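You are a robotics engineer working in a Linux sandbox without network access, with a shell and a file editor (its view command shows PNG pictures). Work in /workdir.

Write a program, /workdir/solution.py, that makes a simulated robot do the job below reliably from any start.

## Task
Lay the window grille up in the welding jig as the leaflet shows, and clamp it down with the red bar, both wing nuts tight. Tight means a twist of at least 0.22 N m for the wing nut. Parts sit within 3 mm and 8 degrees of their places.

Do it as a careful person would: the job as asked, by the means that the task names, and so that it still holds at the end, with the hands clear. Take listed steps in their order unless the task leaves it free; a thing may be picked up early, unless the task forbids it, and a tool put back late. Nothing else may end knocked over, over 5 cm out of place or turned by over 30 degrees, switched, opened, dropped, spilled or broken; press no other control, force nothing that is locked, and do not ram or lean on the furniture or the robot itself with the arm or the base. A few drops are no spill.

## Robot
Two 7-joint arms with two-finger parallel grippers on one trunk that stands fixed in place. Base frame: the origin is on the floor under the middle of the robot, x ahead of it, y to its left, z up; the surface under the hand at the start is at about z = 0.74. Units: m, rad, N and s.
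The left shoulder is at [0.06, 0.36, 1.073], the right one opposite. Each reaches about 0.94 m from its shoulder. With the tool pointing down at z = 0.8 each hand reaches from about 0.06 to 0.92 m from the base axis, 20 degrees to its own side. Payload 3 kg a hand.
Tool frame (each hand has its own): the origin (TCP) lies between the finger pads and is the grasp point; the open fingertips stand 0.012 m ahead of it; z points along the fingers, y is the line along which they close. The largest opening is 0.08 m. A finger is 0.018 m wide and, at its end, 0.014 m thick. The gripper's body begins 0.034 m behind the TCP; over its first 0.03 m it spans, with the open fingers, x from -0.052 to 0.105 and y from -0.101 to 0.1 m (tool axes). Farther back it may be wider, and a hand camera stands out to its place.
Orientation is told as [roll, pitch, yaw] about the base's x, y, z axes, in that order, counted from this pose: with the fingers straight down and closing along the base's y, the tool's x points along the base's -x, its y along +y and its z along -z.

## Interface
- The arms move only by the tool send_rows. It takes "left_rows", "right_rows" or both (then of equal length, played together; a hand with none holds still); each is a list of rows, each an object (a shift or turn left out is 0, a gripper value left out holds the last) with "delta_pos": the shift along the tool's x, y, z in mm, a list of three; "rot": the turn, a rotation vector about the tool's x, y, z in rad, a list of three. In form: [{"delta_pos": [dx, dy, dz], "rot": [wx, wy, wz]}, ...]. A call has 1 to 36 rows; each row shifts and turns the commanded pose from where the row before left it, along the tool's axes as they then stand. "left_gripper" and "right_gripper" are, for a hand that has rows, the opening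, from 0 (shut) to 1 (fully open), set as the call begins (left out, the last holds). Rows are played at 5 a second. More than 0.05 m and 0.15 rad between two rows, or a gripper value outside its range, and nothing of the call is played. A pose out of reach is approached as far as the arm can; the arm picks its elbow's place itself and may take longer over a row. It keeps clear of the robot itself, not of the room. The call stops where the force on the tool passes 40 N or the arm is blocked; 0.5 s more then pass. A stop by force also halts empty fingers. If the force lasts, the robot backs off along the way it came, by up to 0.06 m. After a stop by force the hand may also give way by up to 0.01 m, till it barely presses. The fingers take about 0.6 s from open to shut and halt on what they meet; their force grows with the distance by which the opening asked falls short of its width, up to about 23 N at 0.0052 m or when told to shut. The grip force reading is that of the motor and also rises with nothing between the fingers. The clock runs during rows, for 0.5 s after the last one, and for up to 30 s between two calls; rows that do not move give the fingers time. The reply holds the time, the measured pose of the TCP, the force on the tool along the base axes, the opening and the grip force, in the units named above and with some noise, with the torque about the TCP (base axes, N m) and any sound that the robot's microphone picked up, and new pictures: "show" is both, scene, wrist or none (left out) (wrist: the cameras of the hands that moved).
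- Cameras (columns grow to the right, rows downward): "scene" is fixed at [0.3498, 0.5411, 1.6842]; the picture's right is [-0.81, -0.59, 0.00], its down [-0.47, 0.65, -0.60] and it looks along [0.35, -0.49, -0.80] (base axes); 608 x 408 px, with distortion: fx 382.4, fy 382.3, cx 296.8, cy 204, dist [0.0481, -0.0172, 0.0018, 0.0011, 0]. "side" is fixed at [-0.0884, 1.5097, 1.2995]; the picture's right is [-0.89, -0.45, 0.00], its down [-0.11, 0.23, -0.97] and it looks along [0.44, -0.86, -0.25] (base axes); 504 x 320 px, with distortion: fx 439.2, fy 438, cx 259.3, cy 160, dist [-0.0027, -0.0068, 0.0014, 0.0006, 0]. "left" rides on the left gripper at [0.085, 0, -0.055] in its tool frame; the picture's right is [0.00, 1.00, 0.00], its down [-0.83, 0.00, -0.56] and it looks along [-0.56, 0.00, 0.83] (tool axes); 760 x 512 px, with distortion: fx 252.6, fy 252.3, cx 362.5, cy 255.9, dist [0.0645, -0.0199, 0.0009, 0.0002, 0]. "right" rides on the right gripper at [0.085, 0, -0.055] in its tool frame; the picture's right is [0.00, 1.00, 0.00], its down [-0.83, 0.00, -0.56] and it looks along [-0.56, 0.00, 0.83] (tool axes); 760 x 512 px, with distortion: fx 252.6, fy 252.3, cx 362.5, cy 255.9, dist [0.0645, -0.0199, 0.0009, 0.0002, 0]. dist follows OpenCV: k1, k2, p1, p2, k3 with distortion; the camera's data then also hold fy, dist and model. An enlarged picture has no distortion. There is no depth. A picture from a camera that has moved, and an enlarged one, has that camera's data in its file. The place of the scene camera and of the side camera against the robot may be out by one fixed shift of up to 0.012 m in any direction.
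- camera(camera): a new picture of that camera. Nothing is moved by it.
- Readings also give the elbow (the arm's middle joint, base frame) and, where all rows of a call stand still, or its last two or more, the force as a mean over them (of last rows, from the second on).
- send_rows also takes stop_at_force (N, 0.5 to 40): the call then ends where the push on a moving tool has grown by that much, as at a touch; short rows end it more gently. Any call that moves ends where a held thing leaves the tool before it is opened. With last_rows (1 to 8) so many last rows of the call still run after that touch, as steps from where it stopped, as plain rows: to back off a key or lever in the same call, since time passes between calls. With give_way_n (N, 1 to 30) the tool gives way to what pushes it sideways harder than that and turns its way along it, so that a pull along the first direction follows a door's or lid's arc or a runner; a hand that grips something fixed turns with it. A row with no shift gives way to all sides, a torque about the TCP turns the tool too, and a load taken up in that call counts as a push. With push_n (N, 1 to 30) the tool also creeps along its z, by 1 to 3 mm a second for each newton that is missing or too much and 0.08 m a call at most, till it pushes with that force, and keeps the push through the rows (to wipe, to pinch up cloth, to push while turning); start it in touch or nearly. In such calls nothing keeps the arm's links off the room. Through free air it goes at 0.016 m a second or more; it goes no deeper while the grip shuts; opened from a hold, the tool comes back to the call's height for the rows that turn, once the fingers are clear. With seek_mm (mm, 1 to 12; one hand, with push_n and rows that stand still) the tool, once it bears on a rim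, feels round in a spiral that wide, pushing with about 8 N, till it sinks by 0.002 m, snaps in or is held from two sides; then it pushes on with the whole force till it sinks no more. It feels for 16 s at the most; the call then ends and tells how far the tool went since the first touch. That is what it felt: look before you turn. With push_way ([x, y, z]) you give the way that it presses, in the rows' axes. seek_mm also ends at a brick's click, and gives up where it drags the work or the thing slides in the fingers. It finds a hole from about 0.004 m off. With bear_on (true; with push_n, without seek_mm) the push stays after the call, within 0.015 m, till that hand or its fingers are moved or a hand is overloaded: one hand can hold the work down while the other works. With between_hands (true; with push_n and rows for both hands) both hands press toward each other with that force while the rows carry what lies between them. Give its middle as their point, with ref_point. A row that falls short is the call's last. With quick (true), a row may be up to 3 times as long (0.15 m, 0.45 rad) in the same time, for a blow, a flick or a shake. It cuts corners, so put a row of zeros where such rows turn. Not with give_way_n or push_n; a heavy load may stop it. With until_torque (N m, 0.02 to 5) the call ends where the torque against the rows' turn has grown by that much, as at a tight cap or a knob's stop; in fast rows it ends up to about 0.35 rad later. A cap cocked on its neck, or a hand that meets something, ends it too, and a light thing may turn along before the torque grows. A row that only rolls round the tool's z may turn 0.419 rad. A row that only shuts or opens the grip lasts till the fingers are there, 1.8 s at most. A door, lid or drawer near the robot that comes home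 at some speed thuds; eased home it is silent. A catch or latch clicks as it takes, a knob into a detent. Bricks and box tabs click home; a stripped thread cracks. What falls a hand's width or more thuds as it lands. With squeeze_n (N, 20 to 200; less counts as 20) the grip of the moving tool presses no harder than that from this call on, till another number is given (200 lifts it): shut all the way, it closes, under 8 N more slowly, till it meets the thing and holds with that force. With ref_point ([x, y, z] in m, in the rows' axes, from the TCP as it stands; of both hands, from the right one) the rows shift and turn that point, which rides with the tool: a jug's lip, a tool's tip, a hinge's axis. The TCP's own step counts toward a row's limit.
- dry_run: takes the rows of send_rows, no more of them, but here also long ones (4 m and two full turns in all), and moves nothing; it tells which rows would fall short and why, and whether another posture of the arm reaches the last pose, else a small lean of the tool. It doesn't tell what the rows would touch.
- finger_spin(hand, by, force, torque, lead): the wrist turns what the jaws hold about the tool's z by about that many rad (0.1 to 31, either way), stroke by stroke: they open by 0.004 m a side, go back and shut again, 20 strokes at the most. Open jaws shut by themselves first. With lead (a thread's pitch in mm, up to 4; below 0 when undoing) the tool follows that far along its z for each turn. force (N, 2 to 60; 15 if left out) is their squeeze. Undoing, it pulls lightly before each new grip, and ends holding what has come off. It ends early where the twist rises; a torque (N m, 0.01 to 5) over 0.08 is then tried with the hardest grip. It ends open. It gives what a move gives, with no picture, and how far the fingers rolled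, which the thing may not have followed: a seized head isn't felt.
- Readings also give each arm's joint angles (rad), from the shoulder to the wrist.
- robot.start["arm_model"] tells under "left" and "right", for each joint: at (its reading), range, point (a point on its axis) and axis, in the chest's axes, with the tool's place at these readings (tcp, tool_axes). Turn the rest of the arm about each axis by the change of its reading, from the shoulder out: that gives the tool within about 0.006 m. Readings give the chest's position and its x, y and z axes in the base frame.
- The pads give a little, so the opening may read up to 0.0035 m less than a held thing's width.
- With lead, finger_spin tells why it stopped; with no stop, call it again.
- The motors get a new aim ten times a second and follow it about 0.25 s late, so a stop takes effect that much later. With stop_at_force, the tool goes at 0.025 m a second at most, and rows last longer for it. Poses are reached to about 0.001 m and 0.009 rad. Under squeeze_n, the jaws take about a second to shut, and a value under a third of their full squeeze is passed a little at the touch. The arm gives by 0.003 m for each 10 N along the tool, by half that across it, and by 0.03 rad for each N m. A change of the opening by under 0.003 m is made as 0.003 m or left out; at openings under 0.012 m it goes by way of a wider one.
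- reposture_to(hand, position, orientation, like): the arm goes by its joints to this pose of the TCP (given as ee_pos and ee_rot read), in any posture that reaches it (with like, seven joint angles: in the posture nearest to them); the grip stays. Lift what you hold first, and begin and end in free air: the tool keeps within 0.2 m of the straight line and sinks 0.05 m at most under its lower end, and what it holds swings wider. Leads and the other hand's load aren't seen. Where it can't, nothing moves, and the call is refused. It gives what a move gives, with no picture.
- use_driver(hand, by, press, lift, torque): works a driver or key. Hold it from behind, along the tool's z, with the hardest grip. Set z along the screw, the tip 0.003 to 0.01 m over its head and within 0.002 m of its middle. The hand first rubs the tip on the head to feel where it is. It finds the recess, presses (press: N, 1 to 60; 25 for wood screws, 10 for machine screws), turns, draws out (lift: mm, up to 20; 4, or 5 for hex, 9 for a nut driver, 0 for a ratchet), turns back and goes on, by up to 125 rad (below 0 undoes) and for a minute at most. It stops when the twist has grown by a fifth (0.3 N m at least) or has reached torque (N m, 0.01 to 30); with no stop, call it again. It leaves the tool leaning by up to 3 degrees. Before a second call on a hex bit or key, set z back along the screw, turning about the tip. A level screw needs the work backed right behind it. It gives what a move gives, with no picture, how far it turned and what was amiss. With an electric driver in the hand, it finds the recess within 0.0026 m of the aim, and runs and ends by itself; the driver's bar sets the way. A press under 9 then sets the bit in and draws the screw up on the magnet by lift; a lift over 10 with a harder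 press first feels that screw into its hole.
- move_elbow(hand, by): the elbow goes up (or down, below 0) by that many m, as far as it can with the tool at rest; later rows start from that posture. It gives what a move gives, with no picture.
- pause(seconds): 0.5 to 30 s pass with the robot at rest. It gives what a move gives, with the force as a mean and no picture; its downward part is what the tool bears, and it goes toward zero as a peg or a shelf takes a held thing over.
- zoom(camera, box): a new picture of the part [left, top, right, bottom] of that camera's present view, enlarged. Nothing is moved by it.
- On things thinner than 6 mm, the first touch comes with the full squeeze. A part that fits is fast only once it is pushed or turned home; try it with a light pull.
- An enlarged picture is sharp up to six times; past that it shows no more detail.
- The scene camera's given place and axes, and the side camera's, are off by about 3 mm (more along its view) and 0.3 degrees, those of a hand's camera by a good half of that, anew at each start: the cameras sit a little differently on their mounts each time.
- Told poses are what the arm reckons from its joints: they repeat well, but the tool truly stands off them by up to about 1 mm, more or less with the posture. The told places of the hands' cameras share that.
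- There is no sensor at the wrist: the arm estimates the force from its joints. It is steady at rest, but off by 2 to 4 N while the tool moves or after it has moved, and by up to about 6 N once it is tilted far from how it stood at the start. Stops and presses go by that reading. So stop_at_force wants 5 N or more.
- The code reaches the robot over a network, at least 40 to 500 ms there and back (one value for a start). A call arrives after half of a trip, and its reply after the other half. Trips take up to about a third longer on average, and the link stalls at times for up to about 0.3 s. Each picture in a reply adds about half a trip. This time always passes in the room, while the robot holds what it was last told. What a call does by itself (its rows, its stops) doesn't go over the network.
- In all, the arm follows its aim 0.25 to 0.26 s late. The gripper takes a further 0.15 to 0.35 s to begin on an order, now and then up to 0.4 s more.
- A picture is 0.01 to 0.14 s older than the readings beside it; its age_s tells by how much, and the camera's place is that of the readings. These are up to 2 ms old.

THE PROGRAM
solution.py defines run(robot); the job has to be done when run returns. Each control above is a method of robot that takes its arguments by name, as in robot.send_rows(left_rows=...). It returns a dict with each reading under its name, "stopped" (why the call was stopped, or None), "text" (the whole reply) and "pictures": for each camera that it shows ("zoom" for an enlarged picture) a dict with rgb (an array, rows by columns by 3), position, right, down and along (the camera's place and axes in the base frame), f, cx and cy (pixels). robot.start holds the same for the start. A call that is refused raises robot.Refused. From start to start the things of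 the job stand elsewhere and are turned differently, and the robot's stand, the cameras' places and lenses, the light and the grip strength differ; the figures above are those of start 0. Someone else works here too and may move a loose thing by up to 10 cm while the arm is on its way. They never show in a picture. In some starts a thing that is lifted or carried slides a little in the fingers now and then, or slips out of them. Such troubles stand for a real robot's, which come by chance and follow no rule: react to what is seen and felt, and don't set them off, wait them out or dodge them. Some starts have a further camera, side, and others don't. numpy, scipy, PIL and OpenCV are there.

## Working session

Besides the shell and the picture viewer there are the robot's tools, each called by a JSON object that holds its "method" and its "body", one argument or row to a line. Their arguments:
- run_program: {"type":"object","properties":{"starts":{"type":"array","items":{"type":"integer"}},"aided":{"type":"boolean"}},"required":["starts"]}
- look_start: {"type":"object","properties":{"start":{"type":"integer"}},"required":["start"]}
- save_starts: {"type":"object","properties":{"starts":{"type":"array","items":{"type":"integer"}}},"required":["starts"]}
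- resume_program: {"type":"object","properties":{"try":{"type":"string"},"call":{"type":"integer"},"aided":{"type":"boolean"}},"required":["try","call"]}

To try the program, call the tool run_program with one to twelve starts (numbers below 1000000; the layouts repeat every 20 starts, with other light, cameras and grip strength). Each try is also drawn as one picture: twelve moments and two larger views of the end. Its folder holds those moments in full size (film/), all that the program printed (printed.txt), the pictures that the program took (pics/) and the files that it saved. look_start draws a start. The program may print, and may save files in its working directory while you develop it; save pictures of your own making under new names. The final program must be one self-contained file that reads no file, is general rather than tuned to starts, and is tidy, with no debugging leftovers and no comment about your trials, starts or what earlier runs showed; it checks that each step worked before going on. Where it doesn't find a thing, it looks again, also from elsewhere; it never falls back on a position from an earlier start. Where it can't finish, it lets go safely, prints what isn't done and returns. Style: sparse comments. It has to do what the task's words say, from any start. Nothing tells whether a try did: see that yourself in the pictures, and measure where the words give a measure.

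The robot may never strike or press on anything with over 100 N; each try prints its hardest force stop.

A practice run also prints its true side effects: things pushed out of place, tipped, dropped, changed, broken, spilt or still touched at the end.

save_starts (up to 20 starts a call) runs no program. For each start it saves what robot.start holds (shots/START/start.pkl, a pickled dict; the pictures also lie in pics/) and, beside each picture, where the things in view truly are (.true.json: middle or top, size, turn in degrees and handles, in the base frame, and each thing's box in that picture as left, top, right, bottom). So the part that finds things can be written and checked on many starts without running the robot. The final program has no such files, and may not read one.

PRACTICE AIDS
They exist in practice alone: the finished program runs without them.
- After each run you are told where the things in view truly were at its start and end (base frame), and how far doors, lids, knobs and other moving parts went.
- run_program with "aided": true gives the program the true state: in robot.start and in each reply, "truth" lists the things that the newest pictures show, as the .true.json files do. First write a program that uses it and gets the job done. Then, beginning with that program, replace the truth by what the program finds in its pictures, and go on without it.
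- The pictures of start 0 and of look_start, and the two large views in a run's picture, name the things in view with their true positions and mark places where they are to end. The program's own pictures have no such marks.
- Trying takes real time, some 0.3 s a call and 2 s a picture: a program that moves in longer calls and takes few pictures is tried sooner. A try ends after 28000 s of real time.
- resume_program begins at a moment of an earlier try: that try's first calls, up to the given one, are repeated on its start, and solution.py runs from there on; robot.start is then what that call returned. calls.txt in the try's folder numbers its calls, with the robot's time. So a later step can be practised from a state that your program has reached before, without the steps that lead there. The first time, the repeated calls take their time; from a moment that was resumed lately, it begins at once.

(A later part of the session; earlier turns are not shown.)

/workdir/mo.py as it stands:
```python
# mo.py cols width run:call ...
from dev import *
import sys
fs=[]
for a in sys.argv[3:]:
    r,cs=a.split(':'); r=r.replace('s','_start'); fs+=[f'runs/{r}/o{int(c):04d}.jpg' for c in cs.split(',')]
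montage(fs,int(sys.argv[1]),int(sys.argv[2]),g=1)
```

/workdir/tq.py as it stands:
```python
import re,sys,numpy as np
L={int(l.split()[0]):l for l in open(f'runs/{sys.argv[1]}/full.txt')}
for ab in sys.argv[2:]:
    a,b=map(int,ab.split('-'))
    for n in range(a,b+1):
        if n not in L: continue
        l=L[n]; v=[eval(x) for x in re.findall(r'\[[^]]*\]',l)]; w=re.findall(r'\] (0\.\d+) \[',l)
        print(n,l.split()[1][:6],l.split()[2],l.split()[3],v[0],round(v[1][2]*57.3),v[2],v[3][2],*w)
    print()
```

{"method": "run_program", "body": {
  "starts": [200,204,205,208,211,214,215,217,219]
}}

```text
start 200: the program ran to its end; ended at 1311 s after 447 calls; force stops 0; side effects: none; picture: runs/052_start200/film.png
truly, at the start (base frame, m): long rail middle [0.725, 0.301, 0.756], turned -90.0 degrees; long rail middle [0.725, 0.337, 0.756], turned -90.0 degrees; plain bar middle [0.725, 0.229, 0.756], turned -90.0 degrees; plain bar middle [0.725, 0.265, 0.756], turned -90.0 degrees; twisted bar middle [0.725, 0.157, 0.756], turned -90.0 degrees; twisted bar middle [0.725, 0.193, 0.756], turned -90.0 degrees; iron scroll middle [0.823, -0.235, 0.756], turned -90.0 degrees; iron scroll middle [0.823, -0.321, 0.756], turned -90.0 degrees; iron scroll middle [0.883, -0.419, 0.756], turned -45.0 degrees; iron scroll middle [0.709, -0.235, 0.756], turned -90.0 degrees; iron ring middle [0.723, -0.321, 0.756], turned -90.0 degrees; iron ring middle [0.758, -0.434, 0.756], turned -13.0 degrees; brass diamond middle [0.609, -0.235, 0.756], turned -90.0 degrees; brass spear tip middle [0.431, -0.252, 0.746], turned -68.0 degrees; brass spear tip middle [0.524, -0.202, 0.746], turned -38.0 degrees; clamp bar middle [0.727, 0.392, 0.754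], turned 83.0 degrees
truly, at the end (base frame, m): long rail middle [0.616, -0.025, 0.762], turned -180.0 degrees; long rail middle [0.797, -0.024, 0.762], turned -180.0 degrees; plain bar middle [0.706, -0.128, 0.762], turned -90.0 degrees; plain bar middle [0.706, 0.079, 0.762], turned -90.0 degrees; twisted bar middle [0.707, -0.06, 0.762], turned -90.0 degrees; twisted bar middle [0.707, 0.01, 0.762], turned -90.0 degrees; iron scroll middle [0.748, 0.044, 0.762], turned -90.0 degrees; iron scroll middle [0.749, -0.094, 0.762], turned 90.0 degrees; iron scroll middle [0.663, 0.044, 0.762], turned -90.0 degrees; iron scroll middle [0.665, -0.094, 0.762], turned 90.0 degrees; iron ring middle [0.65, -0.026, 0.762], turned -138.0 degrees; iron ring middle [0.763, -0.024, 0.762], turned -59.0 degrees; brass diamond middle [0.706, -0.025, 0.762], turned -90.0 degrees; brass spear tip middle [0.824, 0.01, 0.762], turned -91.0 degrees; brass spear tip middle [0.824, -0.06, 0.762], turned -90.0 degrees; clamp bar middle [0.707, -0.025, 0.772], turned 0.0 degrees
the right wing nut holds 0.64 N m
the left wing nut holds 0.67 N m
DONE 447 mishaps 2 elbow 0.206 cpu 73

start 204: the program ran to its end; ended at 1491 s after 573 calls; force stops 5, the hardest at 72 N; side effects: none; picture: runs/052_start204/film.png
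truly, at the start (base frame, m): long rail middle [0.675, 0.401, 0.756], turned -90.0 degrees; long rail middle [0.675, 0.437, 0.756], turned -90.0 degrees; plain bar middle [0.735, 0.325, 0.756], turned -90.0 degrees; plain bar middle [0.647, 0.364, 0.756], turned 89.0 degrees; twisted bar middle [0.675, 0.257, 0.756], turned -90.0 degrees; twisted bar middle [0.675, 0.293, 0.756], turned -90.0 degrees; iron scroll middle [0.773, -0.135, 0.756], turned -90.0 degrees; iron scroll middle [0.811, -0.223, 0.756], turned 57.0 degrees; iron scroll middle [0.819, -0.363, 0.754], turned -65.0 degrees; iron scroll middle [0.666, -0.121, 0.756], turned 93.0 degrees; iron ring middle [0.673, -0.221, 0.756], turned -90.0 degrees; iron ring middle [0.664, -0.336, 0.756], turned -51.0 degrees; brass diamond middle [0.461, -0.048, 0.746], turned -118.0 degrees; brass spear tip middle [0.504, -0.223, 0.752], turned 61.0 degrees; brass spear tip middle [0.596, -0.23, 0.756], turned 98.0 degrees; clamp bar middle [0.675, 0.477, 0.754], turned -90.0 degrees
truly, at the end (base frame, m): long rail middle [0.408, 0.148, 0.762], turned 159.0 degrees; long rail middle [0.577, 0.082, 0.762], turned 159.0 degrees; plain bar middle [0.529, 0.212, 0.762], turned -111.0 degrees; plain bar middle [0.455, 0.018, 0.762], turned 69.0 degrees; twisted bar middle [0.505, 0.147, 0.762], turned -111.0 degrees; twisted bar middle [0.48, 0.082, 0.762], turned -168.0 degrees; iron scroll middle [0.558, 0.165, 0.762], turned -114.0 degrees; iron scroll middle [0.428, 0.066, 0.762], turned 69.0 degrees; iron scroll middle [0.478, 0.194, 0.762], turned -111.0 degrees; iron scroll middle [0.507, 0.035, 0.762], turned 69.0 degrees; iron ring middle [0.44, 0.135, 0.762], turned -149.0 degrees; iron ring middle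 [0.545, 0.095, 0.762], turned -115.0 degrees; brass diamond middle [0.492, 0.115, 0.762], turned -111.0 degrees; brass spear tip middle [0.59, 0.04, 0.762], turned -111.0 degrees; brass spear tip middle [0.615, 0.105, 0.762], turned -111.0 degrees; clamp bar middle [0.493, 0.115, 0.772], turned 159.0 degrees
UNFINISHED 573 Unfinished('a wing nut would not go into its place')

start 205: the program ran to its end; ended at 1172 s after 436 calls; force stops 0; side effects: none; picture: runs/052_start205/film.png
truly, at the start (base frame, m): long rail middle [0.675, 0.351, 0.756], turned -90.0 degrees; long rail middle [0.675, 0.387, 0.756], turned -90.0 degrees; plain bar middle [0.675, 0.279, 0.756], turned -90.0 degrees; plain bar middle [0.675, 0.315, 0.756], turned -90.0 degrees; twisted bar middle [0.744, 0.209, 0.756], turned -90.0 degrees; twisted bar middle [0.675, 0.243, 0.756], turned -90.0 degrees; iron scroll middle [0.763, -0.174, 0.756], turned 103.0 degrees; iron scroll middle [0.825, -0.273, 0.756], turned 73.0 degrees; iron scroll middle [0.788, -0.362, 0.756], turned 86.0 degrees; iron scroll middle [0.659, -0.185, 0.756], turned -90.0 degrees; iron ring middle [0.673, -0.271, 0.756], turned -90.0 degrees; iron ring middle [0.69, -0.396, 0.756], turned 127.0 degrees; brass diamond middle [0.411, -0.182, 0.746], turned -102.0 degrees; brass spear tip middle [0.408, -0.339, 0.746], turned 110.0 degrees; brass spear tip middle [0.604, -0.306, 0.756], turned -116.0 degrees; clamp bar middle [0.675, 0.427, 0.754], turned -90.0 degrees
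truly, at the end (base frame, m): long rail middle [0.747, 0.025, 0.762], turned -180.0 degrees; long rail middle [0.566, 0.025, 0.762], turned 180.0 degrees; plain bar middle [0.657, 0.129, 0.762], turned -90.0 degrees; plain bar middle [0.657, -0.079, 0.762], turned -90.0 degrees; twisted bar middle [0.657, -0.01, 0.762], turned -90.0 degrees; twisted bar middle [0.656, 0.06, 0.762], turned -90.0 degrees; iron scroll middle [0.615, 0.095, 0.762], turned -90.0 degrees; iron scroll middle [0.699, -0.044, 0.762], turned 90.0 degrees; iron scroll middle [0.615, -0.044, 0.762], turned 90.0 degrees; iron scroll middle [0.699, 0.094, 0.762], turned -90.0 degrees; iron ring middle [0.601, 0.026, 0.762], turned -133.0 degrees; iron ring middle [0.713, 0.025, 0.762], turned 91.0 degrees; brass diamond middle [0.656, 0.026, 0.762], turned -90.0 degrees; brass spear tip middle [0.775, 0.06, 0.762], turned -90.0 degrees; brass spear tip middle [0.775, -0.009, 0.762], turned -90.0 degrees; clamp bar middle [0.657, 0.026, 0.772], turned 180.0 degrees
the right wing nut holds 0.51 N m
the left wing nut holds 0.78 N m
DONE 436 mishaps 2 elbow 0.198 cpu 74

start 208: the program ran to its end; ended at 1293 s after 444 calls; force stops 2, the hardest at 40 N; side effects: none; picture: runs/052_start208/film.png
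truly, at the start (base frame, m): long rail middle [0.675, 0.351, 0.756], turned -90.0 degrees; long rail middle [0.574, 0.387, 0.756], turned 91.0 degrees; plain bar middle [0.675, 0.279, 0.756], turned -90.0 degrees; plain bar middle [0.675, 0.315, 0.756], turned -90.0 degrees; twisted bar middle [0.675, 0.207, 0.756], turned -90.0 degrees; twisted bar middle [0.675, 0.243, 0.756], turned -90.0 degrees; iron scroll middle [0.773, -0.185, 0.756], turned -90.0 degrees; iron scroll middle [0.773, -0.271, 0.756], turned -90.0 degrees; iron scroll middle [0.819, -0.37, 0.756], turned -4.0 degrees; iron scroll middle [0.659, -0.185, 0.756], turned -90.0 degrees; iron ring middle [0.689, -0.305, 0.756], turned 179.0 degrees; iron ring middle [0.678, -0.41, 0.754], turned -146.0 degrees; brass diamond middle [0.448, -0.145, 0.746], turned 83.0 degrees; brass spear tip middle [0.559, -0.197, 0.756], turned 48.0 degrees; brass spear tip middle [0.502, -0.364, 0.746], turned 167.0 degrees; clamp bar middle [0.675, 0.427, 0.754], turned -90.0 degrees
truly, at the end (base frame, m): long rail middle [0.566, 0.026, 0.762], turned 180.0 degrees; long rail middle [0.748, 0.025, 0.762], turned 0.0 degrees; plain bar middle [0.657, 0.129, 0.762], turned -90.0 degrees; plain bar middle [0.658, -0.079, 0.762], turned -90.0 degrees; twisted bar middle [0.657, 0.06, 0.762], turned -90.0 degrees; twisted bar middle [0.658, -0.01, 0.762], turned -90.0 degrees; iron scroll middle [0.615, 0.095, 0.762], turned -90.0 degrees; iron scroll middle [0.614, -0.045, 0.762], turned 90.0 degrees; iron scroll middle [0.699, -0.044, 0.762], turned 90.0 degrees; iron scroll middle [0.7, 0.094, 0.762], turned -90.0 degrees; iron ring middle [0.714, 0.025, 0.762], turned 150.0 degrees; iron ring middle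 [0.6, 0.025, 0.762], turned 105.0 degrees; brass diamond middle [0.657, 0.025, 0.762], turned 90.0 degrees; brass spear tip middle [0.774, -0.009, 0.762], turned -90.0 degrees; brass spear tip middle [0.775, 0.06, 0.762], turned -91.0 degrees; clamp bar middle [0.657, 0.026, 0.772], turned 180.0 degrees
the right wing nut holds 0.54 N m
the left wing nut holds 0.63 N m
DONE 444 mishaps 1 elbow 0.163 cpu 91

start 211: the program ran to its end; ended at 1355 s after 466 calls; force stops 0; side effects: none; picture: runs/052_start211/film.png
truly, at the start (base frame, m): long rail middle [0.642, 0.42, 0.746], turned 88.0 degrees; long rail middle [0.675, 0.337, 0.756], turned -90.0 degrees; plain bar middle [0.675, 0.229, 0.756], turned -90.0 degrees; plain bar middle [0.675, 0.265, 0.756], turned -90.0 degrees; twisted bar middle [0.675, 0.157, 0.756], turned -90.0 degrees; twisted bar middle [0.675, 0.193, 0.756], turned -90.0 degrees; iron scroll middle [0.773, -0.235, 0.756], turned -90.0 degrees; iron scroll middle [0.773, -0.321, 0.756], turned -90.0 degrees; iron scroll middle [0.81, -0.417, 0.756], turned 163.0 degrees; iron scroll middle [0.659, -0.235, 0.756], turned -90.0 degrees; iron ring middle [0.673, -0.321, 0.756], turned -90.0 degrees; iron ring middle [0.638, -0.47, 0.752], turned -174.0 degrees; brass diamond middle [0.508, -0.255, 0.754], turned -76.0 degrees; brass spear tip middle [0.577, -0.23, 0.756], turned -178.0 degrees; brass spear tip middle [0.609, -0.365, 0.756], turned 73.0 degrees; clamp bar middle [0.675, 0.377, 0.754], turned -90.0 degrees
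truly, at the end (base frame, m): long rail middle [0.566, -0.025, 0.762], turned 0.0 degrees; long rail middle [0.748, -0.025, 0.762], turned 0.0 degrees; plain bar middle [0.657, -0.129, 0.762], turned -90.0 degrees; plain bar middle [0.657, 0.079, 0.762], turned -90.0 degrees; twisted bar middle [0.658, -0.06, 0.762], turned -90.0 degrees; twisted bar middle [0.657, 0.01, 0.762], turned -90.0 degrees; iron scroll middle [0.615, 0.044, 0.762], turned -90.0 degrees; iron scroll middle [0.615, -0.094, 0.762], turned 90.0 degrees; iron scroll middle [0.7, -0.094, 0.762], turned 90.0 degrees; iron scroll middle [0.7, 0.044, 0.762], turned -90.0 degrees; iron ring middle [0.6, -0.025, 0.762], turned -122.0 degrees; iron ring middle [0.714, -0.025, 0.762], turned 148.0 degrees; brass diamond middle [0.657, -0.025, 0.762], turned -90.0 degrees; brass spear tip middle [0.774, 0.01, 0.762], turned -90.0 degrees; brass spear tip middle [0.775, -0.06, 0.762], turned -90.0 degrees; clamp bar middle [0.657, -0.024, 0.772], turned -180.0 degrees
the right wing nut holds 0.56 N m
the left wing nut holds 0.86 N m
DONE 466 mishaps 6 elbow 0.169 cpu 108

start 214: the program ran to its end; ended at 1156 s after 429 calls; force stops 0; side effects: none; picture: runs/052_start214/film.png
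truly, at the start (base frame, m): long rail middle [0.675, 0.401, 0.756], turned -90.0 degrees; long rail middle [0.675, 0.437, 0.756], turned -90.0 degrees; plain bar middle [0.675, 0.329, 0.756], turned -90.0 degrees; plain bar middle [0.773, 0.368, 0.756], turned 88.0 degrees; twisted bar middle [0.675, 0.257, 0.756], turned -90.0 degrees; twisted bar middle [0.675, 0.293, 0.756], turned -90.0 degrees; iron scroll middle [0.773, -0.135, 0.756], turned -90.0 degrees; iron scroll middle [0.773, -0.221, 0.756], turned -90.0 degrees; iron scroll middle [0.826, -0.321, 0.756], turned -179.0 degrees; iron scroll middle [0.659, -0.135, 0.756], turned -90.0 degrees; iron ring middle [0.664, -0.213, 0.756], turned 85.0 degrees; iron ring middle [0.712, -0.346, 0.756], turned -146.0 degrees; brass diamond middle [0.356, -0.209, 0.746], turned -180.0 degrees; brass spear tip middle [0.581, -0.161, 0.756], turned 140.0 degrees; brass spear tip middle [0.56, -0.343, 0.756], turned -142.0 degrees; clamp bar middle [0.675, 0.477, 0.754], turned -90.0 degrees
truly, at the end (base frame, m): long rail middle [0.566, 0.075, 0.762], turned -180.0 degrees; long rail middle [0.747, 0.075, 0.762], turned -180.0 degrees; plain bar middle [0.655, 0.179, 0.762], turned -90.0 degrees; plain bar middle [0.657, -0.029, 0.762], turned 90.0 degrees; twisted bar middle [0.657, 0.04, 0.762], turned -90.0 degrees; twisted bar middle [0.657, 0.11, 0.762], turned -90.0 degrees; iron scroll middle [0.698, 0.144, 0.762], turned -90.0 degrees; iron scroll middle [0.614, 0.005, 0.762], turned 90.0 degrees; iron scroll middle [0.698, 0.006, 0.762], turned 90.0 degrees; iron scroll middle [0.614, 0.144, 0.762], turned -90.0 degrees; iron ring middle [0.713, 0.075, 0.762], turned 31.0 degrees; iron ring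 middle [0.6, 0.075, 0.762], turned 176.0 degrees; brass diamond middle [0.656, 0.075, 0.762], turned 180.0 degrees; brass spear tip middle [0.774, 0.041, 0.762], turned -90.0 degrees; brass spear tip middle [0.773, 0.109, 0.762], turned -90.0 degrees; clamp bar middle [0.657, 0.075, 0.772], turned -180.0 degrees
the right wing nut holds 0.56 N m
the left wing nut holds 0.57 N m
DONE 429 mishaps 0 elbow 0.129 cpu 67

start 215: the program ran to its end; ended at 1306 s after 445 calls; force stops 0; side effects: none; picture: runs/052_start215/film.png
truly, at the start (base frame, m): long rail middle [0.725, 0.251, 0.756], turned -90.0 degrees; long rail middle [0.725, 0.287, 0.756], turned -90.0 degrees; plain bar middle [0.725, 0.179, 0.756], turned -90.0 degrees; plain bar middle [0.725, 0.215, 0.756], turned -90.0 degrees; twisted bar middle [0.725, 0.107, 0.756], turned -90.0 degrees; twisted bar middle [0.725, 0.143, 0.756], turned -90.0 degrees; iron scroll middle [0.823, -0.285, 0.756], turned -90.0 degrees; iron scroll middle [0.851, -0.367, 0.756], turned -88.0 degrees; iron scroll middle [0.834, -0.469, 0.756], turned 157.0 degrees; iron scroll middle [0.719, -0.273, 0.756], turned 87.0 degrees; iron ring middle [0.723, -0.371, 0.756], turned -90.0 degrees; iron ring middle [0.737, -0.452, 0.756], turned 129.0 degrees; brass diamond middle [0.622, -0.438, 0.756], turned -51.0 degrees; brass spear tip middle [0.426, -0.456, 0.746], turned 33.0 degrees; brass spear tip middle [0.518, -0.412, 0.746], turned -62.0 degrees; clamp bar middle [0.725, 0.327, 0.754], turned -90.0 degrees
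truly, at the end (base frame, m): long rail middle [0.616, -0.075, 0.762], turned 180.0 degrees; long rail middle [0.797, -0.075, 0.762], turned 180.0 degrees; plain bar middle [0.706, 0.029, 0.762], turned -90.0 degrees; plain bar middle [0.707, -0.179, 0.762], turned 90.0 degrees; twisted bar middle [0.707, -0.11, 0.762], turned 90.0 degrees; twisted bar middle [0.706, -0.04, 0.762], turned -90.0 degrees; iron scroll middle [0.665, -0.005, 0.762], turned -90.0 degrees; iron scroll middle [0.749, -0.005, 0.762], turned -90.0 degrees; iron scroll middle [0.665, -0.144, 0.762], turned 90.0 degrees; iron scroll middle [0.749, -0.144, 0.762], turned 90.0 degrees; iron ring middle [0.763, -0.074, 0.762], turned -139.0 degrees; iron ring middle [0.65, -0.075, 0.762], turned 98.0 degrees; brass diamond middle [0.707, -0.075, 0.762], turned 0.0 degrees; brass spear tip middle [0.824, -0.109, 0.762], turned -90.0 degrees; brass spear tip middle [0.824, -0.041, 0.762], turned -92.0 degrees; clamp bar middle [0.707, -0.075, 0.772], turned -180.0 degrees
the right wing nut holds 0.41 N m
the left wing nut holds 0.74 N m
DONE 445 mishaps 3 elbow 0.216 cpu 74

start 217: the program ran to its end; ended at 1769 s after 571 calls; force stops 2, the hardest at 40 N; side effects: none; picture: runs/052_start217/film.png
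truly, at the start (base frame, m): long rail middle [0.675, 0.301, 0.756], turned -90.0 degrees; long rail middle [0.675, 0.337, 0.756], turned -90.0 degrees; plain bar middle [0.675, 0.229, 0.756], turned -90.0 degrees; plain bar middle [0.675, 0.265, 0.756], turned -90.0 degrees; twisted bar middle [0.675, 0.157, 0.756], turned -90.0 degrees; twisted bar middle [0.675, 0.193, 0.756], turned -90.0 degrees; iron scroll middle [0.773, -0.235, 0.756], turned -90.0 degrees; iron scroll middle [0.849, -0.315, 0.753], turned -94.0 degrees; iron scroll middle [0.843, -0.455, 0.752], turned -22.0 degrees; iron scroll middle [0.659, -0.235, 0.756], turned -90.0 degrees; iron ring middle [0.719, -0.313, 0.756], turned -98.0 degrees; iron ring middle [0.673, -0.407, 0.756], turned -90.0 degrees; brass diamond middle [0.365, -0.253, 0.746], turned -58.0 degrees; brass spear tip middle [0.559, -0.345, 0.756], turned 65.0 degrees; brass spear tip middle [0.447, -0.192, 0.746], turned 81.0 degrees; clamp bar middle [0.675, 0.377, 0.754], turned -90.0 degrees
truly, at the end (base frame, m): long rail middle [0.566, -0.025, 0.762], turned 180.0 degrees; long rail middle [0.748, -0.025, 0.762], turned 180.0 degrees; plain bar middle [0.657, -0.129, 0.762], turned 90.0 degrees; plain bar middle [0.658, 0.079, 0.762], turned -90.0 degrees; twisted bar middle [0.657, 0.01, 0.762], turned -90.0 degrees; twisted bar middle [0.658, -0.06, 0.762], turned -90.0 degrees; iron scroll middle [0.615, -0.094, 0.762], turned 90.0 degrees; iron scroll middle [0.699, 0.044, 0.762], turned -90.0 degrees; iron scroll middle [0.615, 0.044, 0.762], turned -90.0 degrees; iron scroll middle [0.699, -0.094, 0.762], turned 90.0 degrees; iron ring middle [0.6, -0.025, 0.762], turned -143.0 degrees; iron ring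 middle [0.713, -0.025, 0.762], turned -131.0 degrees; brass diamond middle [0.657, -0.025, 0.762], turned -90.0 degrees; brass spear tip middle [0.774, -0.059, 0.762], turned -90.0 degrees; brass spear tip middle [0.774, 0.009, 0.762], turned -90.0 degrees; clamp bar middle [0.658, -0.024, 0.772], turned 180.0 degrees
the right wing nut holds 0.66 N m
the left wing nut holds 0.78 N m
DONE 571 mishaps 13 elbow 0.211 cpu 158

start 219: the program ran to its end; ended at 1543 s after 556 calls; force stops 0; side effects: none; picture: runs/052_start219/film.png
truly, at the start (base frame, m): long rail middle [0.725, 0.401, 0.756], turned -90.0 degrees; long rail middle [0.725, 0.437, 0.756], turned -90.0 degrees; plain bar middle [0.725, 0.329, 0.756], turned -90.0 degrees; plain bar middle [0.725, 0.365, 0.756], turned -90.0 degrees; twisted bar middle [0.725, 0.257, 0.756], turned -90.0 degrees; twisted bar middle [0.725, 0.293, 0.756], turned -90.0 degrees; iron scroll middle [0.823, -0.135, 0.756], turned -90.0 degrees; iron scroll middle [0.823, -0.221, 0.756], turned -90.0 degrees; iron scroll middle [0.803, -0.365, 0.754], turned 5.0 degrees; iron scroll middle [0.709, -0.135, 0.756], turned -90.0 degrees; iron ring middle [0.723, -0.221, 0.756], turned -90.0 degrees; iron ring middle [0.704, -0.316, 0.756], turned 5.0 degrees; brass diamond middle [0.415, -0.083, 0.746], turned -89.0 degrees; brass spear tip middle [0.436, -0.254, 0.746], turned -171.0 degrees; brass spear tip middle [0.515, -0.057, 0.746], turned 20.0 degrees; clamp bar middle [0.725, 0.477, 0.754], turned -90.0 degrees
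truly, at the end (base frame, m): long rail middle [0.798, 0.075, 0.762], turned 180.0 degrees; long rail middle [0.616, 0.075, 0.762], turned -180.0 degrees; plain bar middle [0.707, -0.029, 0.762], turned -90.0 degrees; plain bar middle [0.706, 0.179, 0.762], turned -90.0 degrees; twisted bar middle [0.708, 0.11, 0.762], turned -90.0 degrees; twisted bar middle [0.707, 0.04, 0.762], turned -90.0 degrees; iron scroll middle [0.665, 0.144, 0.762], turned -90.0 degrees; iron scroll middle [0.664, 0.005, 0.762], turned 90.0 degrees; iron scroll middle [0.749, 0.005, 0.762], turned 90.0 degrees; iron scroll middle [0.749, 0.145, 0.762], turned -90.0 degrees; iron ring middle [0.651, 0.075, 0.762], turned -139.0 degrees; iron ring middle [0.763, 0.075, 0.762], turned -40.0 degrees; brass diamond middle [0.707, 0.075, 0.762], turned -1.0 degrees; brass spear tip middle [0.824, 0.11, 0.762], turned -90.0 degrees; brass spear tip middle [0.825, 0.04, 0.762], turned -90.0 degrees; clamp bar middle [0.707, 0.075, 0.772], turned -180.0 degrees
the right wing nut holds 0.24 N m
the left wing nut holds 0.57 N m
the right wing nut holds 0.64 N m
DONE 556 mishaps 2 elbow 0.127 cpu 89
```

```bash
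cd /workdir; awk '/== 16 wing/{f=1} f' runs/052_start204/log.txt | grep -v " track " | cut -c1-230 | head -90
```

```text
#352 == 16 wing nut cpu76 mem440
  #352 pick r c0.0 at[ 459.8 -140.3  743. ] t0 g0/0/40 o52 tcp13 p-0 roll0 sl133 to [656.9 -54.5]
  #355 again 0.95 [-0.7 -2.2  3.9][ 0.1 -0.  -0.1] 
  #358 grip 39.0
  #361 register 0.52 n597 [-0.4 -1.   1.7][ 0.  -0.  -0.4]
  #363 register 0.47 n597 [-0.3 -0.8  1.6][ 0.  -0.  -0.3]
    #365 ! ['stopped in row 6 (right hand): touch']
    #367 ! ['stopped in row 5 (right hand): touch']
    #369 ! ['stopped in row 4 (right hand): touch']
    #371 ! ['stopped in row 5 (right hand): touch']
  #371 lower False [-0.4 -1.9  4.3][-0.1  0.  -0. ] F[-2.1, -1.2, 0.0] w39.0 partz 36.8
the wing nut did not go over the stud; trying again
    #373 ! ['stopped in row 4 (right hand): touch']
  #377 observe wi88 wi71/t40
  #377 pick r c0.0 at[438.8  -5.  743. ] t0 g0/0/40 o52 tcp13 p-0 roll0 sl133 to [656.9 -54.5]
  #379 again 0.95 [-0.1 -0.3  3.7][-0.3  0.1  0.1] 
  #382 grip 39.0
  #385 register 0.45 n614 [-0.8 -0.3  1.2][ 0.   0.  -0.6]
  #387 register 0.46 n571 [-0.7 -0.5  1.4][ 0.   0.  -0.5]
    #389 ! ['stopped in row 5 (right hand): touch']
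    #391 ! ['stopped in row 4 (right hand): touch']
    #393 ! ['stopped in row 4 (right hand): touch']
    #395 ! ['stopped in row 5 (right hand): touch']
  #395 lower False [-1.1 -1.8  3.7][-0. -0.  0.] F[-1.4, -2.7, 0.5] w39.0 partz 36.2
the wing nut did not go over the stud; trying again
    #397 ! ['stopped in row 7 (right hand): touch']
  #401 observe wi87 wi71/t40
  #401 pick r c0.0 at[439.8  -3.9 743.1] t0 g0/0/40 o52 tcp13 p-0 roll0 sl133 to [656.9 -54.5]
  #403 again 0.95 [ 0.2 -0.4  3.7][-0.3  0.1 -0. ] 
  #406 grip 39.0
    #407 ! ['stopped in row 5 (right hand): the held thing left the tool']
the wing nut slipped out of the fingers; trying again
  #409 observe wi88 wi71/t40
  #409 pick r c0.8 at[437.2  -4.4 743.4] t0 g0/0/40 o52 tcp13 p0 roll0 sl133 to [656.9 -54.5]
  #411 again 0.93 [0.6 1.  2.1][-0.  0. -0.] 
  #414 grip 39.0
  #417 register 0.45 n626 [-0.8 -0.1  1.2][ 0.   0.  -0.5]
  #419 register 0.48 n595 [-0.8 -0.9  1.6][ 0.  -0.  -0.5]
    #421 ! ['stopped in row 5 (right hand): touch']
    #423 ! ['stopped in row 4 (right hand): touch']
    #425 ! ['stopped in row 5 (right hand): touch']
    #427 ! ['stopped in row 5 (right hand): touch']
  #427 lower False [-1.6 -1.9  3.9][-0.2  0.4  0. ] F[-4.6, -1.6, 1.5] w39.0 partz 36.4
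the wing nut did not go over the stud; trying again
    #429 ! ['stopped in row 4 (right hand): touch']
  #433 observe wi86 wi71/t40
  #433 pick r c0.8 at[441.5  -4.2 743.1] t0 g0/0/40 o52 tcp13 p-0 roll0 sl133 to [656.9 -54.5]
  #435 again 0.95 [-0.  -0.3  3.6][-0.3  0.1  0.1] 
  #438 grip 39.0
  #441 register 0.47 n620 [-0.8 -0.4  1.3][ 0.   0.  -0.6]
  #443 register 0.45 n584 [-0.6 -0.5  1.3][ 0.   0.  -0.6]
    #445 ! ['stopped in row 5 (right hand): touch']
    #447 ! ['stopped in row 5 (right hand): touch']
    #449 ! ['stopped in row 4 (right hand): touch']
    #451 ! ['stopped in row 5 (right hand): touch']
  #451 lower False [-1.2 -2.2  3.9][0.1 0.1 0.1] F[-4.7, -2.1, 1.1] w39.0 partz 36.4
the wing nut did not go over the stud; trying again
    #452 ! ['stopped in row 16 (right hand): the force on the tool passed its limit at 49 N (the readings are from after the stop)']
the right arm was stopped on its way; trying again
    #453 ! ['stopped in row 3 (right hand): the force on the tool passed its limit at 62 N (the readings are from after the stop)']
the right arm was stopped on its way; trying again
    #454 ! ['stopped in row 5 (right hand): the force on the tool passed its limit at 40 N (the readings are from after the stop)']
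the right arm was stopped on its way; trying again
    #455 ! ['stopped in row 5 (right hand): the held thing left the tool']
the wing nut slipped out of the fingers; trying again
  #457 observe wi71/t40 wi60/t46
  #457 pick r c0.7 at[ 521.6 -373.7  747.4] t40 g0/0/40 o52 tcp12 p38 roll11 sl149 to [439.4  -4.4]
  #459 again 0.20 [-5.2  2.5 -2. ][ 1.   0.7 -7.3] 
the wing nut is not where it was; trying again
  #461 observe wi63/t55 wi60/t46
  #461 pick r c1.4 at[ 521.5 -381.2  747.5] t55 g0/0/40 o52 tcp12 p54 roll8 sl116 to [439.4  -4.4]
  #463 again 0.34 [ 1.2 -5.6 -2.2][ 3.8 -0.2  3.3] 
the wing nut is not where it was; trying again
  #465 observe wi60/t46 wi65/t54
  #465 pick l c2.3 at[513.8  69.  753.9] t46 g0/90/18 o30 tcp6 p40 roll5 sl113 to [439.4  -4.4]
  #467 reposture [ 0.1  0.2 -0.2  2.1  0.2  1.2  0.4]
  #470 again 0.29 [5.9 3.7 2.1][ 2.  -3.7 -5.9] 
the wing nut is not where it was; trying again
  #472 observe wi66/t50 wi61/t50
  #472 look_for 0.61[563.6 190.5 764. ]t50 
  #472 pick r c2.2 at[563.6 190.5 764. ] t50 g0/0/40 o52 tcp15 p42 roll27 sl110 to [439.4  -4.4]
  #475 register 0.18 n50 [-2.  -0.6  0.1][ 0.  0. -0.]
  #475 again 0.44 [-4.2 -1.1 -0.1][ 0.7  0.3 -3.1] 
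the wing nut is not where it was; trying again
  #480 look_for  MISSING
  #482 observe wi65/t90 wi65/t180
  #482 pick r c2.7 at[539.3 145.1 756.4] t90 g0/0/40 o48 tcp11 p70 roll15 sl136 to [439.4  -4.4]
  #485 again 0.19 [ 2.6 -3.8 -0.1][ 0.9  2.2 -6.3] 
the wing nut is not where it was; trying again
  #488 observe wi64/t14 wi60/t4
```

View /workdir/runs/052_start204/film.png

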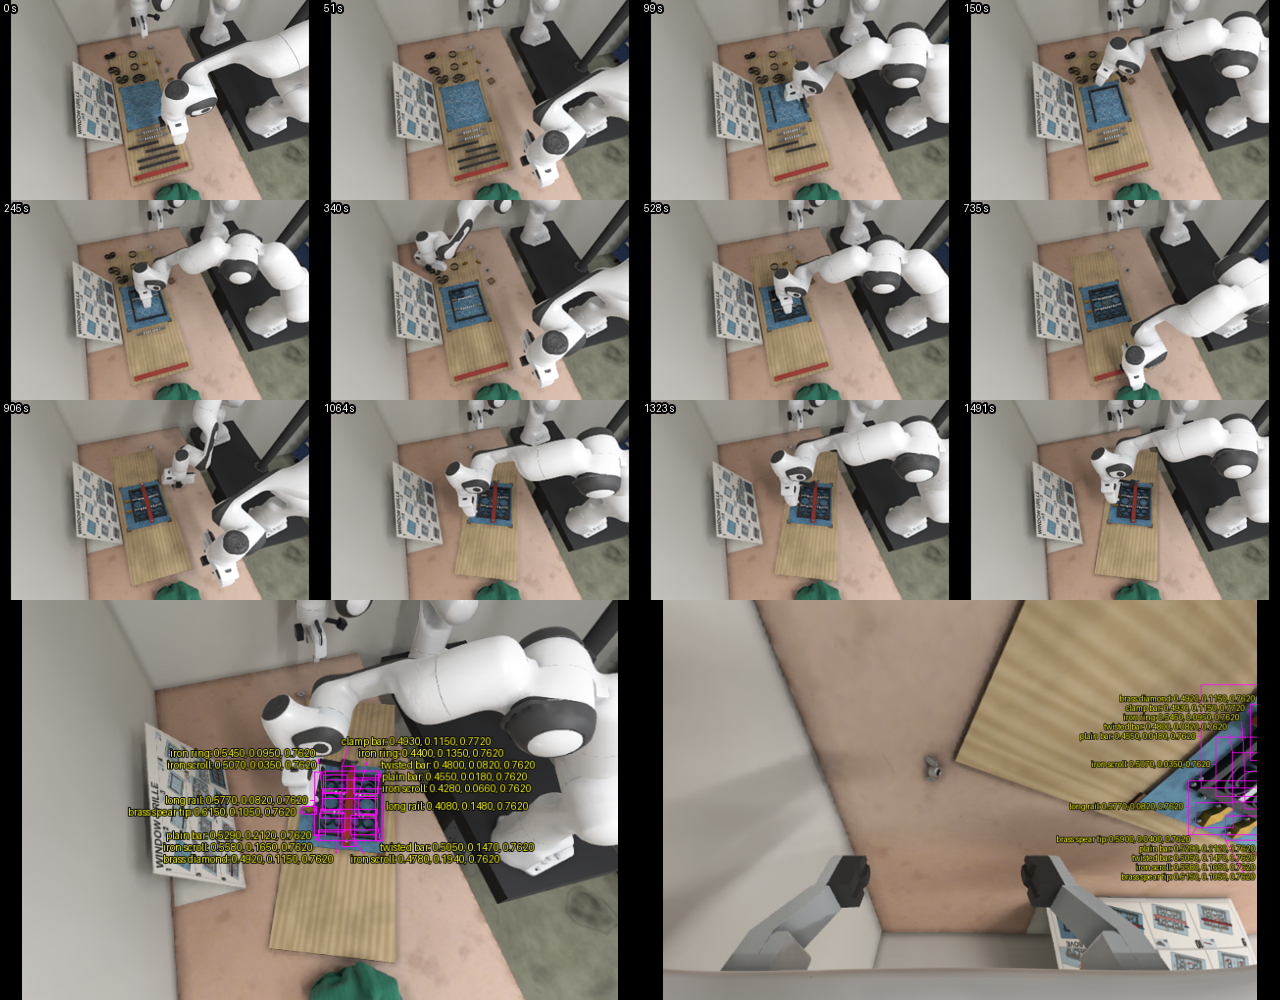

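```bash
cd /workdir; awk '/== 16 wing/{exit} 1' runs/052_start204/log.txt | grep -v " track " | cut -c1-170 | grep -E "==|register|again|inspect|trying|lower|review" | head -130; awk '/== 16 wing/{f=1} f' runs/052_start204/log.txt | head -22 | cut -c1-170
```

```text
#17 == 0 long rail cpu18 mem420
  #20 again 0.90 [ 1.5 -0.8 -0.3][-0.   0.  -0.2] 
  #26 register 1.00 n614 [ 1.3 -0.9  0.2][0. 0. 0.]
  #30 lower True [ 0.  -0.2  0.7][-0.2  0.1  0.2] F[-0.3, 0.1, -1.7] w11.8 partz 12.2
  #34 inspect 0.5 0.91 [ 0.1 -0.  -0. ][ 0.  -0.   0.2] 
#34 == 1 long rail cpu21 mem420
  #36 again 0.91 [ 0.8  0.1 -0.2][ 0.   0.  -0.1] 
  #46 lower True [ 0.8 -0.3  0.7][-0.  -0.1 -0. ] F[-1.5, -1.7, 1.5] w11.8 partz 12.1
  #50 inspect 0.8 0.97 [ 0.7  0.1 -0. ][ 0.  -0.  -0.1] 
#50 == 2 plain bar cpu23 mem420
  #52 again 0.97 [ 0.6 -0.2 -0. ][-0.  -0.  -0.1] 
  #63 lower True [-0.  -0.3  0.1][-0.1 -0.1 -0. ] F[-0.1, -1.2, -1.8] w11.8 partz 6.2
  #67 inspect 0.4 0.96 [-0.2  0.2 -0. ][-0.   0.   0.1] 
#67 == 3 plain bar cpu25 mem420
  #69 again 0.93 [1.  0.5 0.3][-0.  -0.  -0.1] 
  #80 lower True [-0.3 -0.1  0. ][ 0.1 -0.2  0.1] F[-1.9, -0.4, -1.4] w11.8 partz 6.1
  #84 inspect 0.6 0.99 [-0.5 -0.1 -0. ][-0.   0.   0.1] 
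#84 == 4 twisted bar cpu27 mem420
  #86 again 0.87 [1.2 0.7 0.4][-0.  -0.  -0.1] 
the twisted bar slipped out of the fingers; trying again
the twisted bar is not where it was; trying again
  #97 again 0.92 [ 5.  -2.1 10.9][-22.    5.5   0.2] 
the twisted bar needs another grip; trying again
  #99 again 0.96 [-1.9  0.9 -5.1][ 6.3 -4.4 -0.2] 
the twisted bar needs another grip; trying again
  #101 again 0.89 [-0.1 -0.3  0.3][-3.1  0.1 -0.1] 
  #112 lower True [ 0.7 -0.1  0.7][-0.1  0.1 -0.2] F[-0.6, -4.5, -0.1] w11.2 partz 6.7
  #116 inspect 0.5 0.80 [0.1 0.3 0. ][ 0.  -0.   0.1] 
#116 == 5 twisted bar cpu42 mem437
  #118 again 0.91 [ 0.2 -0.6  0.8][ 2.9 -0.1  0.1] 
the twisted bar needs another grip; trying again
  #120 again 0.96 [ 0.4 -1.3 -0.1][-11.4   0.5   0.2] 
the twisted bar needs another grip; trying again
  #122 again 0.95 [-0.4  0.  -0. ][-0. -0. -0.] 
  #133 lower True [-0.  -0.2  0.5][-0.3  0.6 -0.2] F[-1.4, -0.1, 0.1] w11.5 partz 6.9
  #137 inspect 0.4 0.90 [ 0.  -0.3  0. ][ 0.  -0.  -0.1] 
#137 == 6 scroll cpu46 mem440
  #139 again 0.95 [1.2 0.1 0.6][-0.   0.  -0.1] 
  #149 lower True [-0.  -0.   0.3][-0.3 -0.2  0.2] F[-0.7, 0.1, 0.9] w15.4 partz 6.3
  #153 inspect 0.2 0.95 [-0.2 -0.1  0. ][-0.  -0.   0.4] 
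#153 == 7 scroll cpu48 mem440
  #156 again 0.98 [0.  0.6 0.7][ 0.  -0.  -0.1] 
  #164 lower True [-0.2 -0.2  0. ][ 0.2 -0.  -0.1] F[-0.4, -0.7, 0.3] w15.4 partz 6.0
  #168 inspect 0.5 0.96 [-0.  -0.5 -0. ][-0.   0.   0.1] 
#168 == 8 scroll cpu50 mem440
  #170 again 0.96 [ 1.4  1.3 -0.5][-0.   0.   0.2] 
  #182 lower True [ 0.5 -0.5  0.4][ 0.1  0.1 -0.2] F[-0.1, -1.7, -0.9] w50.2 partz 12.8
  #186 inspect 1.5 0.96 [ 1.3  0.7 -0. ][-0.   0.  -2.9] 
#186 == 9 scroll cpu52 mem440
  #190 again 0.95 [ 0.9  0.4 -0. ][ 0.3  0.7 -0.5] 
the fingers met something beside the scroll; trying again
  #203 again 0.95 [ 1.1 -0.1  1.2][ 8.2 11.9  0.6] 
the scroll needs another grip; trying again
  #205 again 0.97 [-0.2  0.1 -0.2][-0.  0.  0.] 
  #217 lower True [-0.1 -0.2  0.4][-0.1 -0.2 -0.1] F[0.3, -0.1, -1.4] w50.6 partz 13.2
  #221 inspect 0.7 0.96 [ 0.4 -0.5 -0. ][ 0.  -0.   0.3] 
#221 == 10 ring cpu59 mem440
  #223 again 0.98 [ 0.3  0.3 -0.3][ 0.  -0.   1.7] 
  #235 lower True [ 0.2  0.1 -0. ][-0.1 -0.   0.4] F[1.4, 1.0, 2.6] w55.0 partz 13.0
  #240 inspect 1.1 0.97 [-1.1 -0.1 -0. ][-0.  -0.  -0.1] 
  #249 inspect 1.1 0.96 [-1.1 -0.1 -0. ][-0.  0.  2.] 
#249 == 11 ring cpu63 mem440
  #251 again 0.00 [5. 4. 0.][ 0.  -0.   4.1] 
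the ring is not where it was; trying again
  #255 again 0.98 [ 0.4 -0.1  0. ][ 0.  -0.  -1.6] 
  #267 lower True [0.2 0.2 0.1][ 0.   0.2 -0.2] F[-0.5, 0.1, 0.2] w54.4 partz 12.8
  #272 inspect 0.8 0.95 [ 0.2 -0.8 -0. ][-0.   0.   2.2] 
#272 == 12 diamond cpu68 mem440
  #275 again 0.98 [ 0.4 -0.1  0.9][-0.   0.   0.3] 
  #287 lower True [-0.1 -0.2  0. ][-0.1  0.   0. ] F[-1.6, 0.7, -2.6] w38.1 partz 12.4
  #291 inspect 0.3 0.95 [-0.3 -0.2 -0. ][0. 0. 0.] 
#291 == 13 spear tip cpu70 mem440
  #294 again 0.98 [ 1.3 -0.1  0.1][-0.2 -2.4 -0.6] 
  #307 lower True [ 0.2 -0.4  0.2][-0.1 -0.   0.3] F[0.2, -1.1, 0.8] w19.8 partz 10.8
  #311 inspect 0.6 0.96 [ 0.6 -0.2  0. ][ 0.  -0.   0.1] 
#311 == 14 spear tip cpu72 mem440
  #313 again 0.94 [-0.3 -0.2  0.3][-0.  -0.  -0.1] 
  #326 lower True [ 0.4  0.1 -0.1][ 0.  -0.2 -0. ] F[-1.3, -1.3, -0.9] w19.8 partz 10.7
  #330 register 0.70 n232 [ 0.5  1.3 -3. ][-0.  -0.  -0.1]
  #330 inspect 1.0 0.93 [ 1.  -0.2  0. ][-0.  -0.  -0.6] 
  #335 review 15
#335 == 15 clamp bar cpu74 mem440
  #337 again 0.94 [ 1.3 -0.7  0. ][ 0.  0. -0.] 
  #348 lower True [ 0.5 -0.1  0. ][-0.1 -0.  -0.1] F[0.1, 0.7, -3.4] w21.8 partz 16.0
  #352 inspect 0.8 0.90 [ 0.5 -0.4  0. ][-0.  -0.   0.1] 
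#352 == 16 wing nut cpu76 mem440
  #352 pick r c0.0 at[ 459.8 -140.3  743. ] t0 g0/0/40 o52 tcp13 p-0 roll0 sl133 to [656.9 -54.5]
  #355 again 0.95 [-0.7 -2.2  3.9][ 0.1 -0.  -0.1] 
  #358 grip 39.0
  #361 register 0.52 n597 [-0.4 -1.   1.7][ 0.  -0.  -0.4]
  #361 track 0.98 [-0.2  0.1  0.1][-0.1 -0.  -0. ]
  #361 track 0.97 [-0.1 -0.1  0.2][-0.1  0.1 -0. ]
  #361 track 0.98 [-0.2  0.1  0.1][-0.1 -0.  -0. ]
  #363 register 0.47 n597 [-0.3 -0.8  1.6][ 0.  -0.  -0.3]
  #363 track 0.94 [-0.1  0.1 -0.1][-0.5 -0.5  0. ]
  #363 track 0.95 [ 0.1 -0.1  0.2][0.1 0.1 0. ]
  #363 track 0.95 [ 0.1 -0.1  0.2][0.1 0.1 0. ]
    #365 ! ['stopped in row 6 (right hand): touch']
    #367 ! ['stopped in row 5 (right hand): touch']
    #369 ! ['stopped in row 4 (right hand): touch']
    #371 ! ['stopped in row 5 (right hand): touch']
  #371 lower False [-0.4 -1.9  4.3][-0.1  0.  -0. ] F[-2.1, -1.2, 0.0] w39.0 partz 36.8
the wing nut did not go over the stud; trying again
    #373 ! ['stopped in row 4 (right hand): touch']
  #377 observe wi88 wi71/t40
  #377 pick r c0.0 at[438.8  -5.  743. ] t0 g0/0/40 o52 tcp13 p-0 roll0 sl133 to [656.9 -54.5]
  #379 again 0.95 [-0.1 -0.3  3.7][-0.3  0.1  0.1] 
```

```bash
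cd /workdir; python mo.py 3 560 052s204:352,355,361,363,379,443; python tq.py 052_start204 358-374 443-456
```

```text
358 send_r r 787.0 [0.4609, -0.1408, 0.7576] 152 [0.2, 1.2, -0.6] -0.02 0.039
359 send_r r 788.8 [0.46, -0.1408, 0.772] 152 [-0.5, -0.4, -0.6] 0.03 0.039
360 send_r r 792.8 [0.6579, -0.0531, 0.8143] 135 [-1.1, -0.7, 0.0] -0.11 0.039
362 send_r r 794.8 [0.6589, -0.0535, 0.8103] 135 [-0.3, 0.0, -0.3] -0.12 0.039
364 send_r r 796.7 [0.6578, -0.0532, 0.8072] 135 [-0.6, 0.0, -0.1] -0.18 0.039
365 send_r r 798.5 [0.6585, -0.054, 0.8055] 135 [-1.4, -2.6, 2.0] -0.05 0.039
366 send_r r 802.2 [0.6577, -0.0536, 0.8057] 135 [-1.0, -3.6, 3.6] -0.16 0.039
367 send_r r 803.9 [0.6575, -0.0535, 0.8057] 135 [-1.2, -3.2, 3.0] -0.18 0.039
368 send_r r 807.6 [0.6578, -0.0533, 0.8059] 134 [-1.9, -6.1, 4.6] -0.08 0.039
369 send_r r 809.2 [0.6582, -0.0517, 0.8062] 135 [0.1, -1.2, 0.9] -0.11 0.039
370 send_r r 813.7 [0.658, -0.0542, 0.8044] 135 [-3.0, -2.9, -1.5] 0.11 0.039
371 send_r r 815.3 [0.6577, -0.055, 0.8009] 135 [-2.1, -1.2, 0.0] 0.09 0.039
372 send_r r 819.6 [0.4394, -0.0029, 0.7689] 80 [-0.3, 0.5, 0.2] 0.09 0.039
373 send_r r 821.2 [0.4393, -0.002, 0.7592] 80 [-1.1, 0.3, 1.1] 0.07 0.039
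374 send_r r 823.3 [0.4393, -0.002, 0.7592] 80 [-0.8, 0.5, 0.6] 0.07 0.049

444 send_r r 971.1 [0.6577, -0.0523, 0.8075] 135 [-0.5, 0.3, -0.4] 0.01 0.039
445 send_r r 972.9 [0.6579, -0.0521, 0.8068] 135 [-0.7, 0.2, -0.1] -0.07 0.039
446 send_r r 976.8 [0.6574, -0.0521, 0.8068] 135 [0.1, 0.6, 2.6] -0.07 0.039
447 send_r r 978.4 [0.657, -0.052, 0.8069] 135 [-0.7, 0.9, 0.6] -0.08 0.039
448 send_r r 982.1 [0.6571, -0.0517, 0.8069] 135 [-1.0, 0.1, 3.0] -0.11 0.039
449 send_r r 983.7 [0.6567, -0.0517, 0.8069] 135 [-0.4, 0.3, 0.3] -0.09 0.039
450 send_r r 988.2 [0.6567, -0.0542, 0.8051] 135 [-5.3, -3.2, -0.2] -0.13 0.039
451 send_r r 989.9 [0.6562, -0.0542, 0.8014] 135 [-4.7, -2.1, 1.1] 0.08 0.039
452 send_r r 993.8 [0.4467, -0.0009, 0.7971] 80 [-2.1, -1.0, 1.4] -0.14 0.039
453 send_r r 995.1 [0.4467, -0.0009, 0.797] 80 [-0.4, 0.3, -1.5] -0.11 0.039
454 send_r r 996.9 [0.4464, -0.0014, 0.7967] 80 [0.3, -1.2, 0.3] 0.02 0.0397
455 send_r r 998.5 [0.4406, -0.0025, 0.8196] 80 [-0.9, -0.2, -0.4] 0.09 0.0
456 send_r r 1001.6 [0.486, 0.0401, 0.9168] 43 [-2.1, 0.6, 0.2] -0.05 0.08
```

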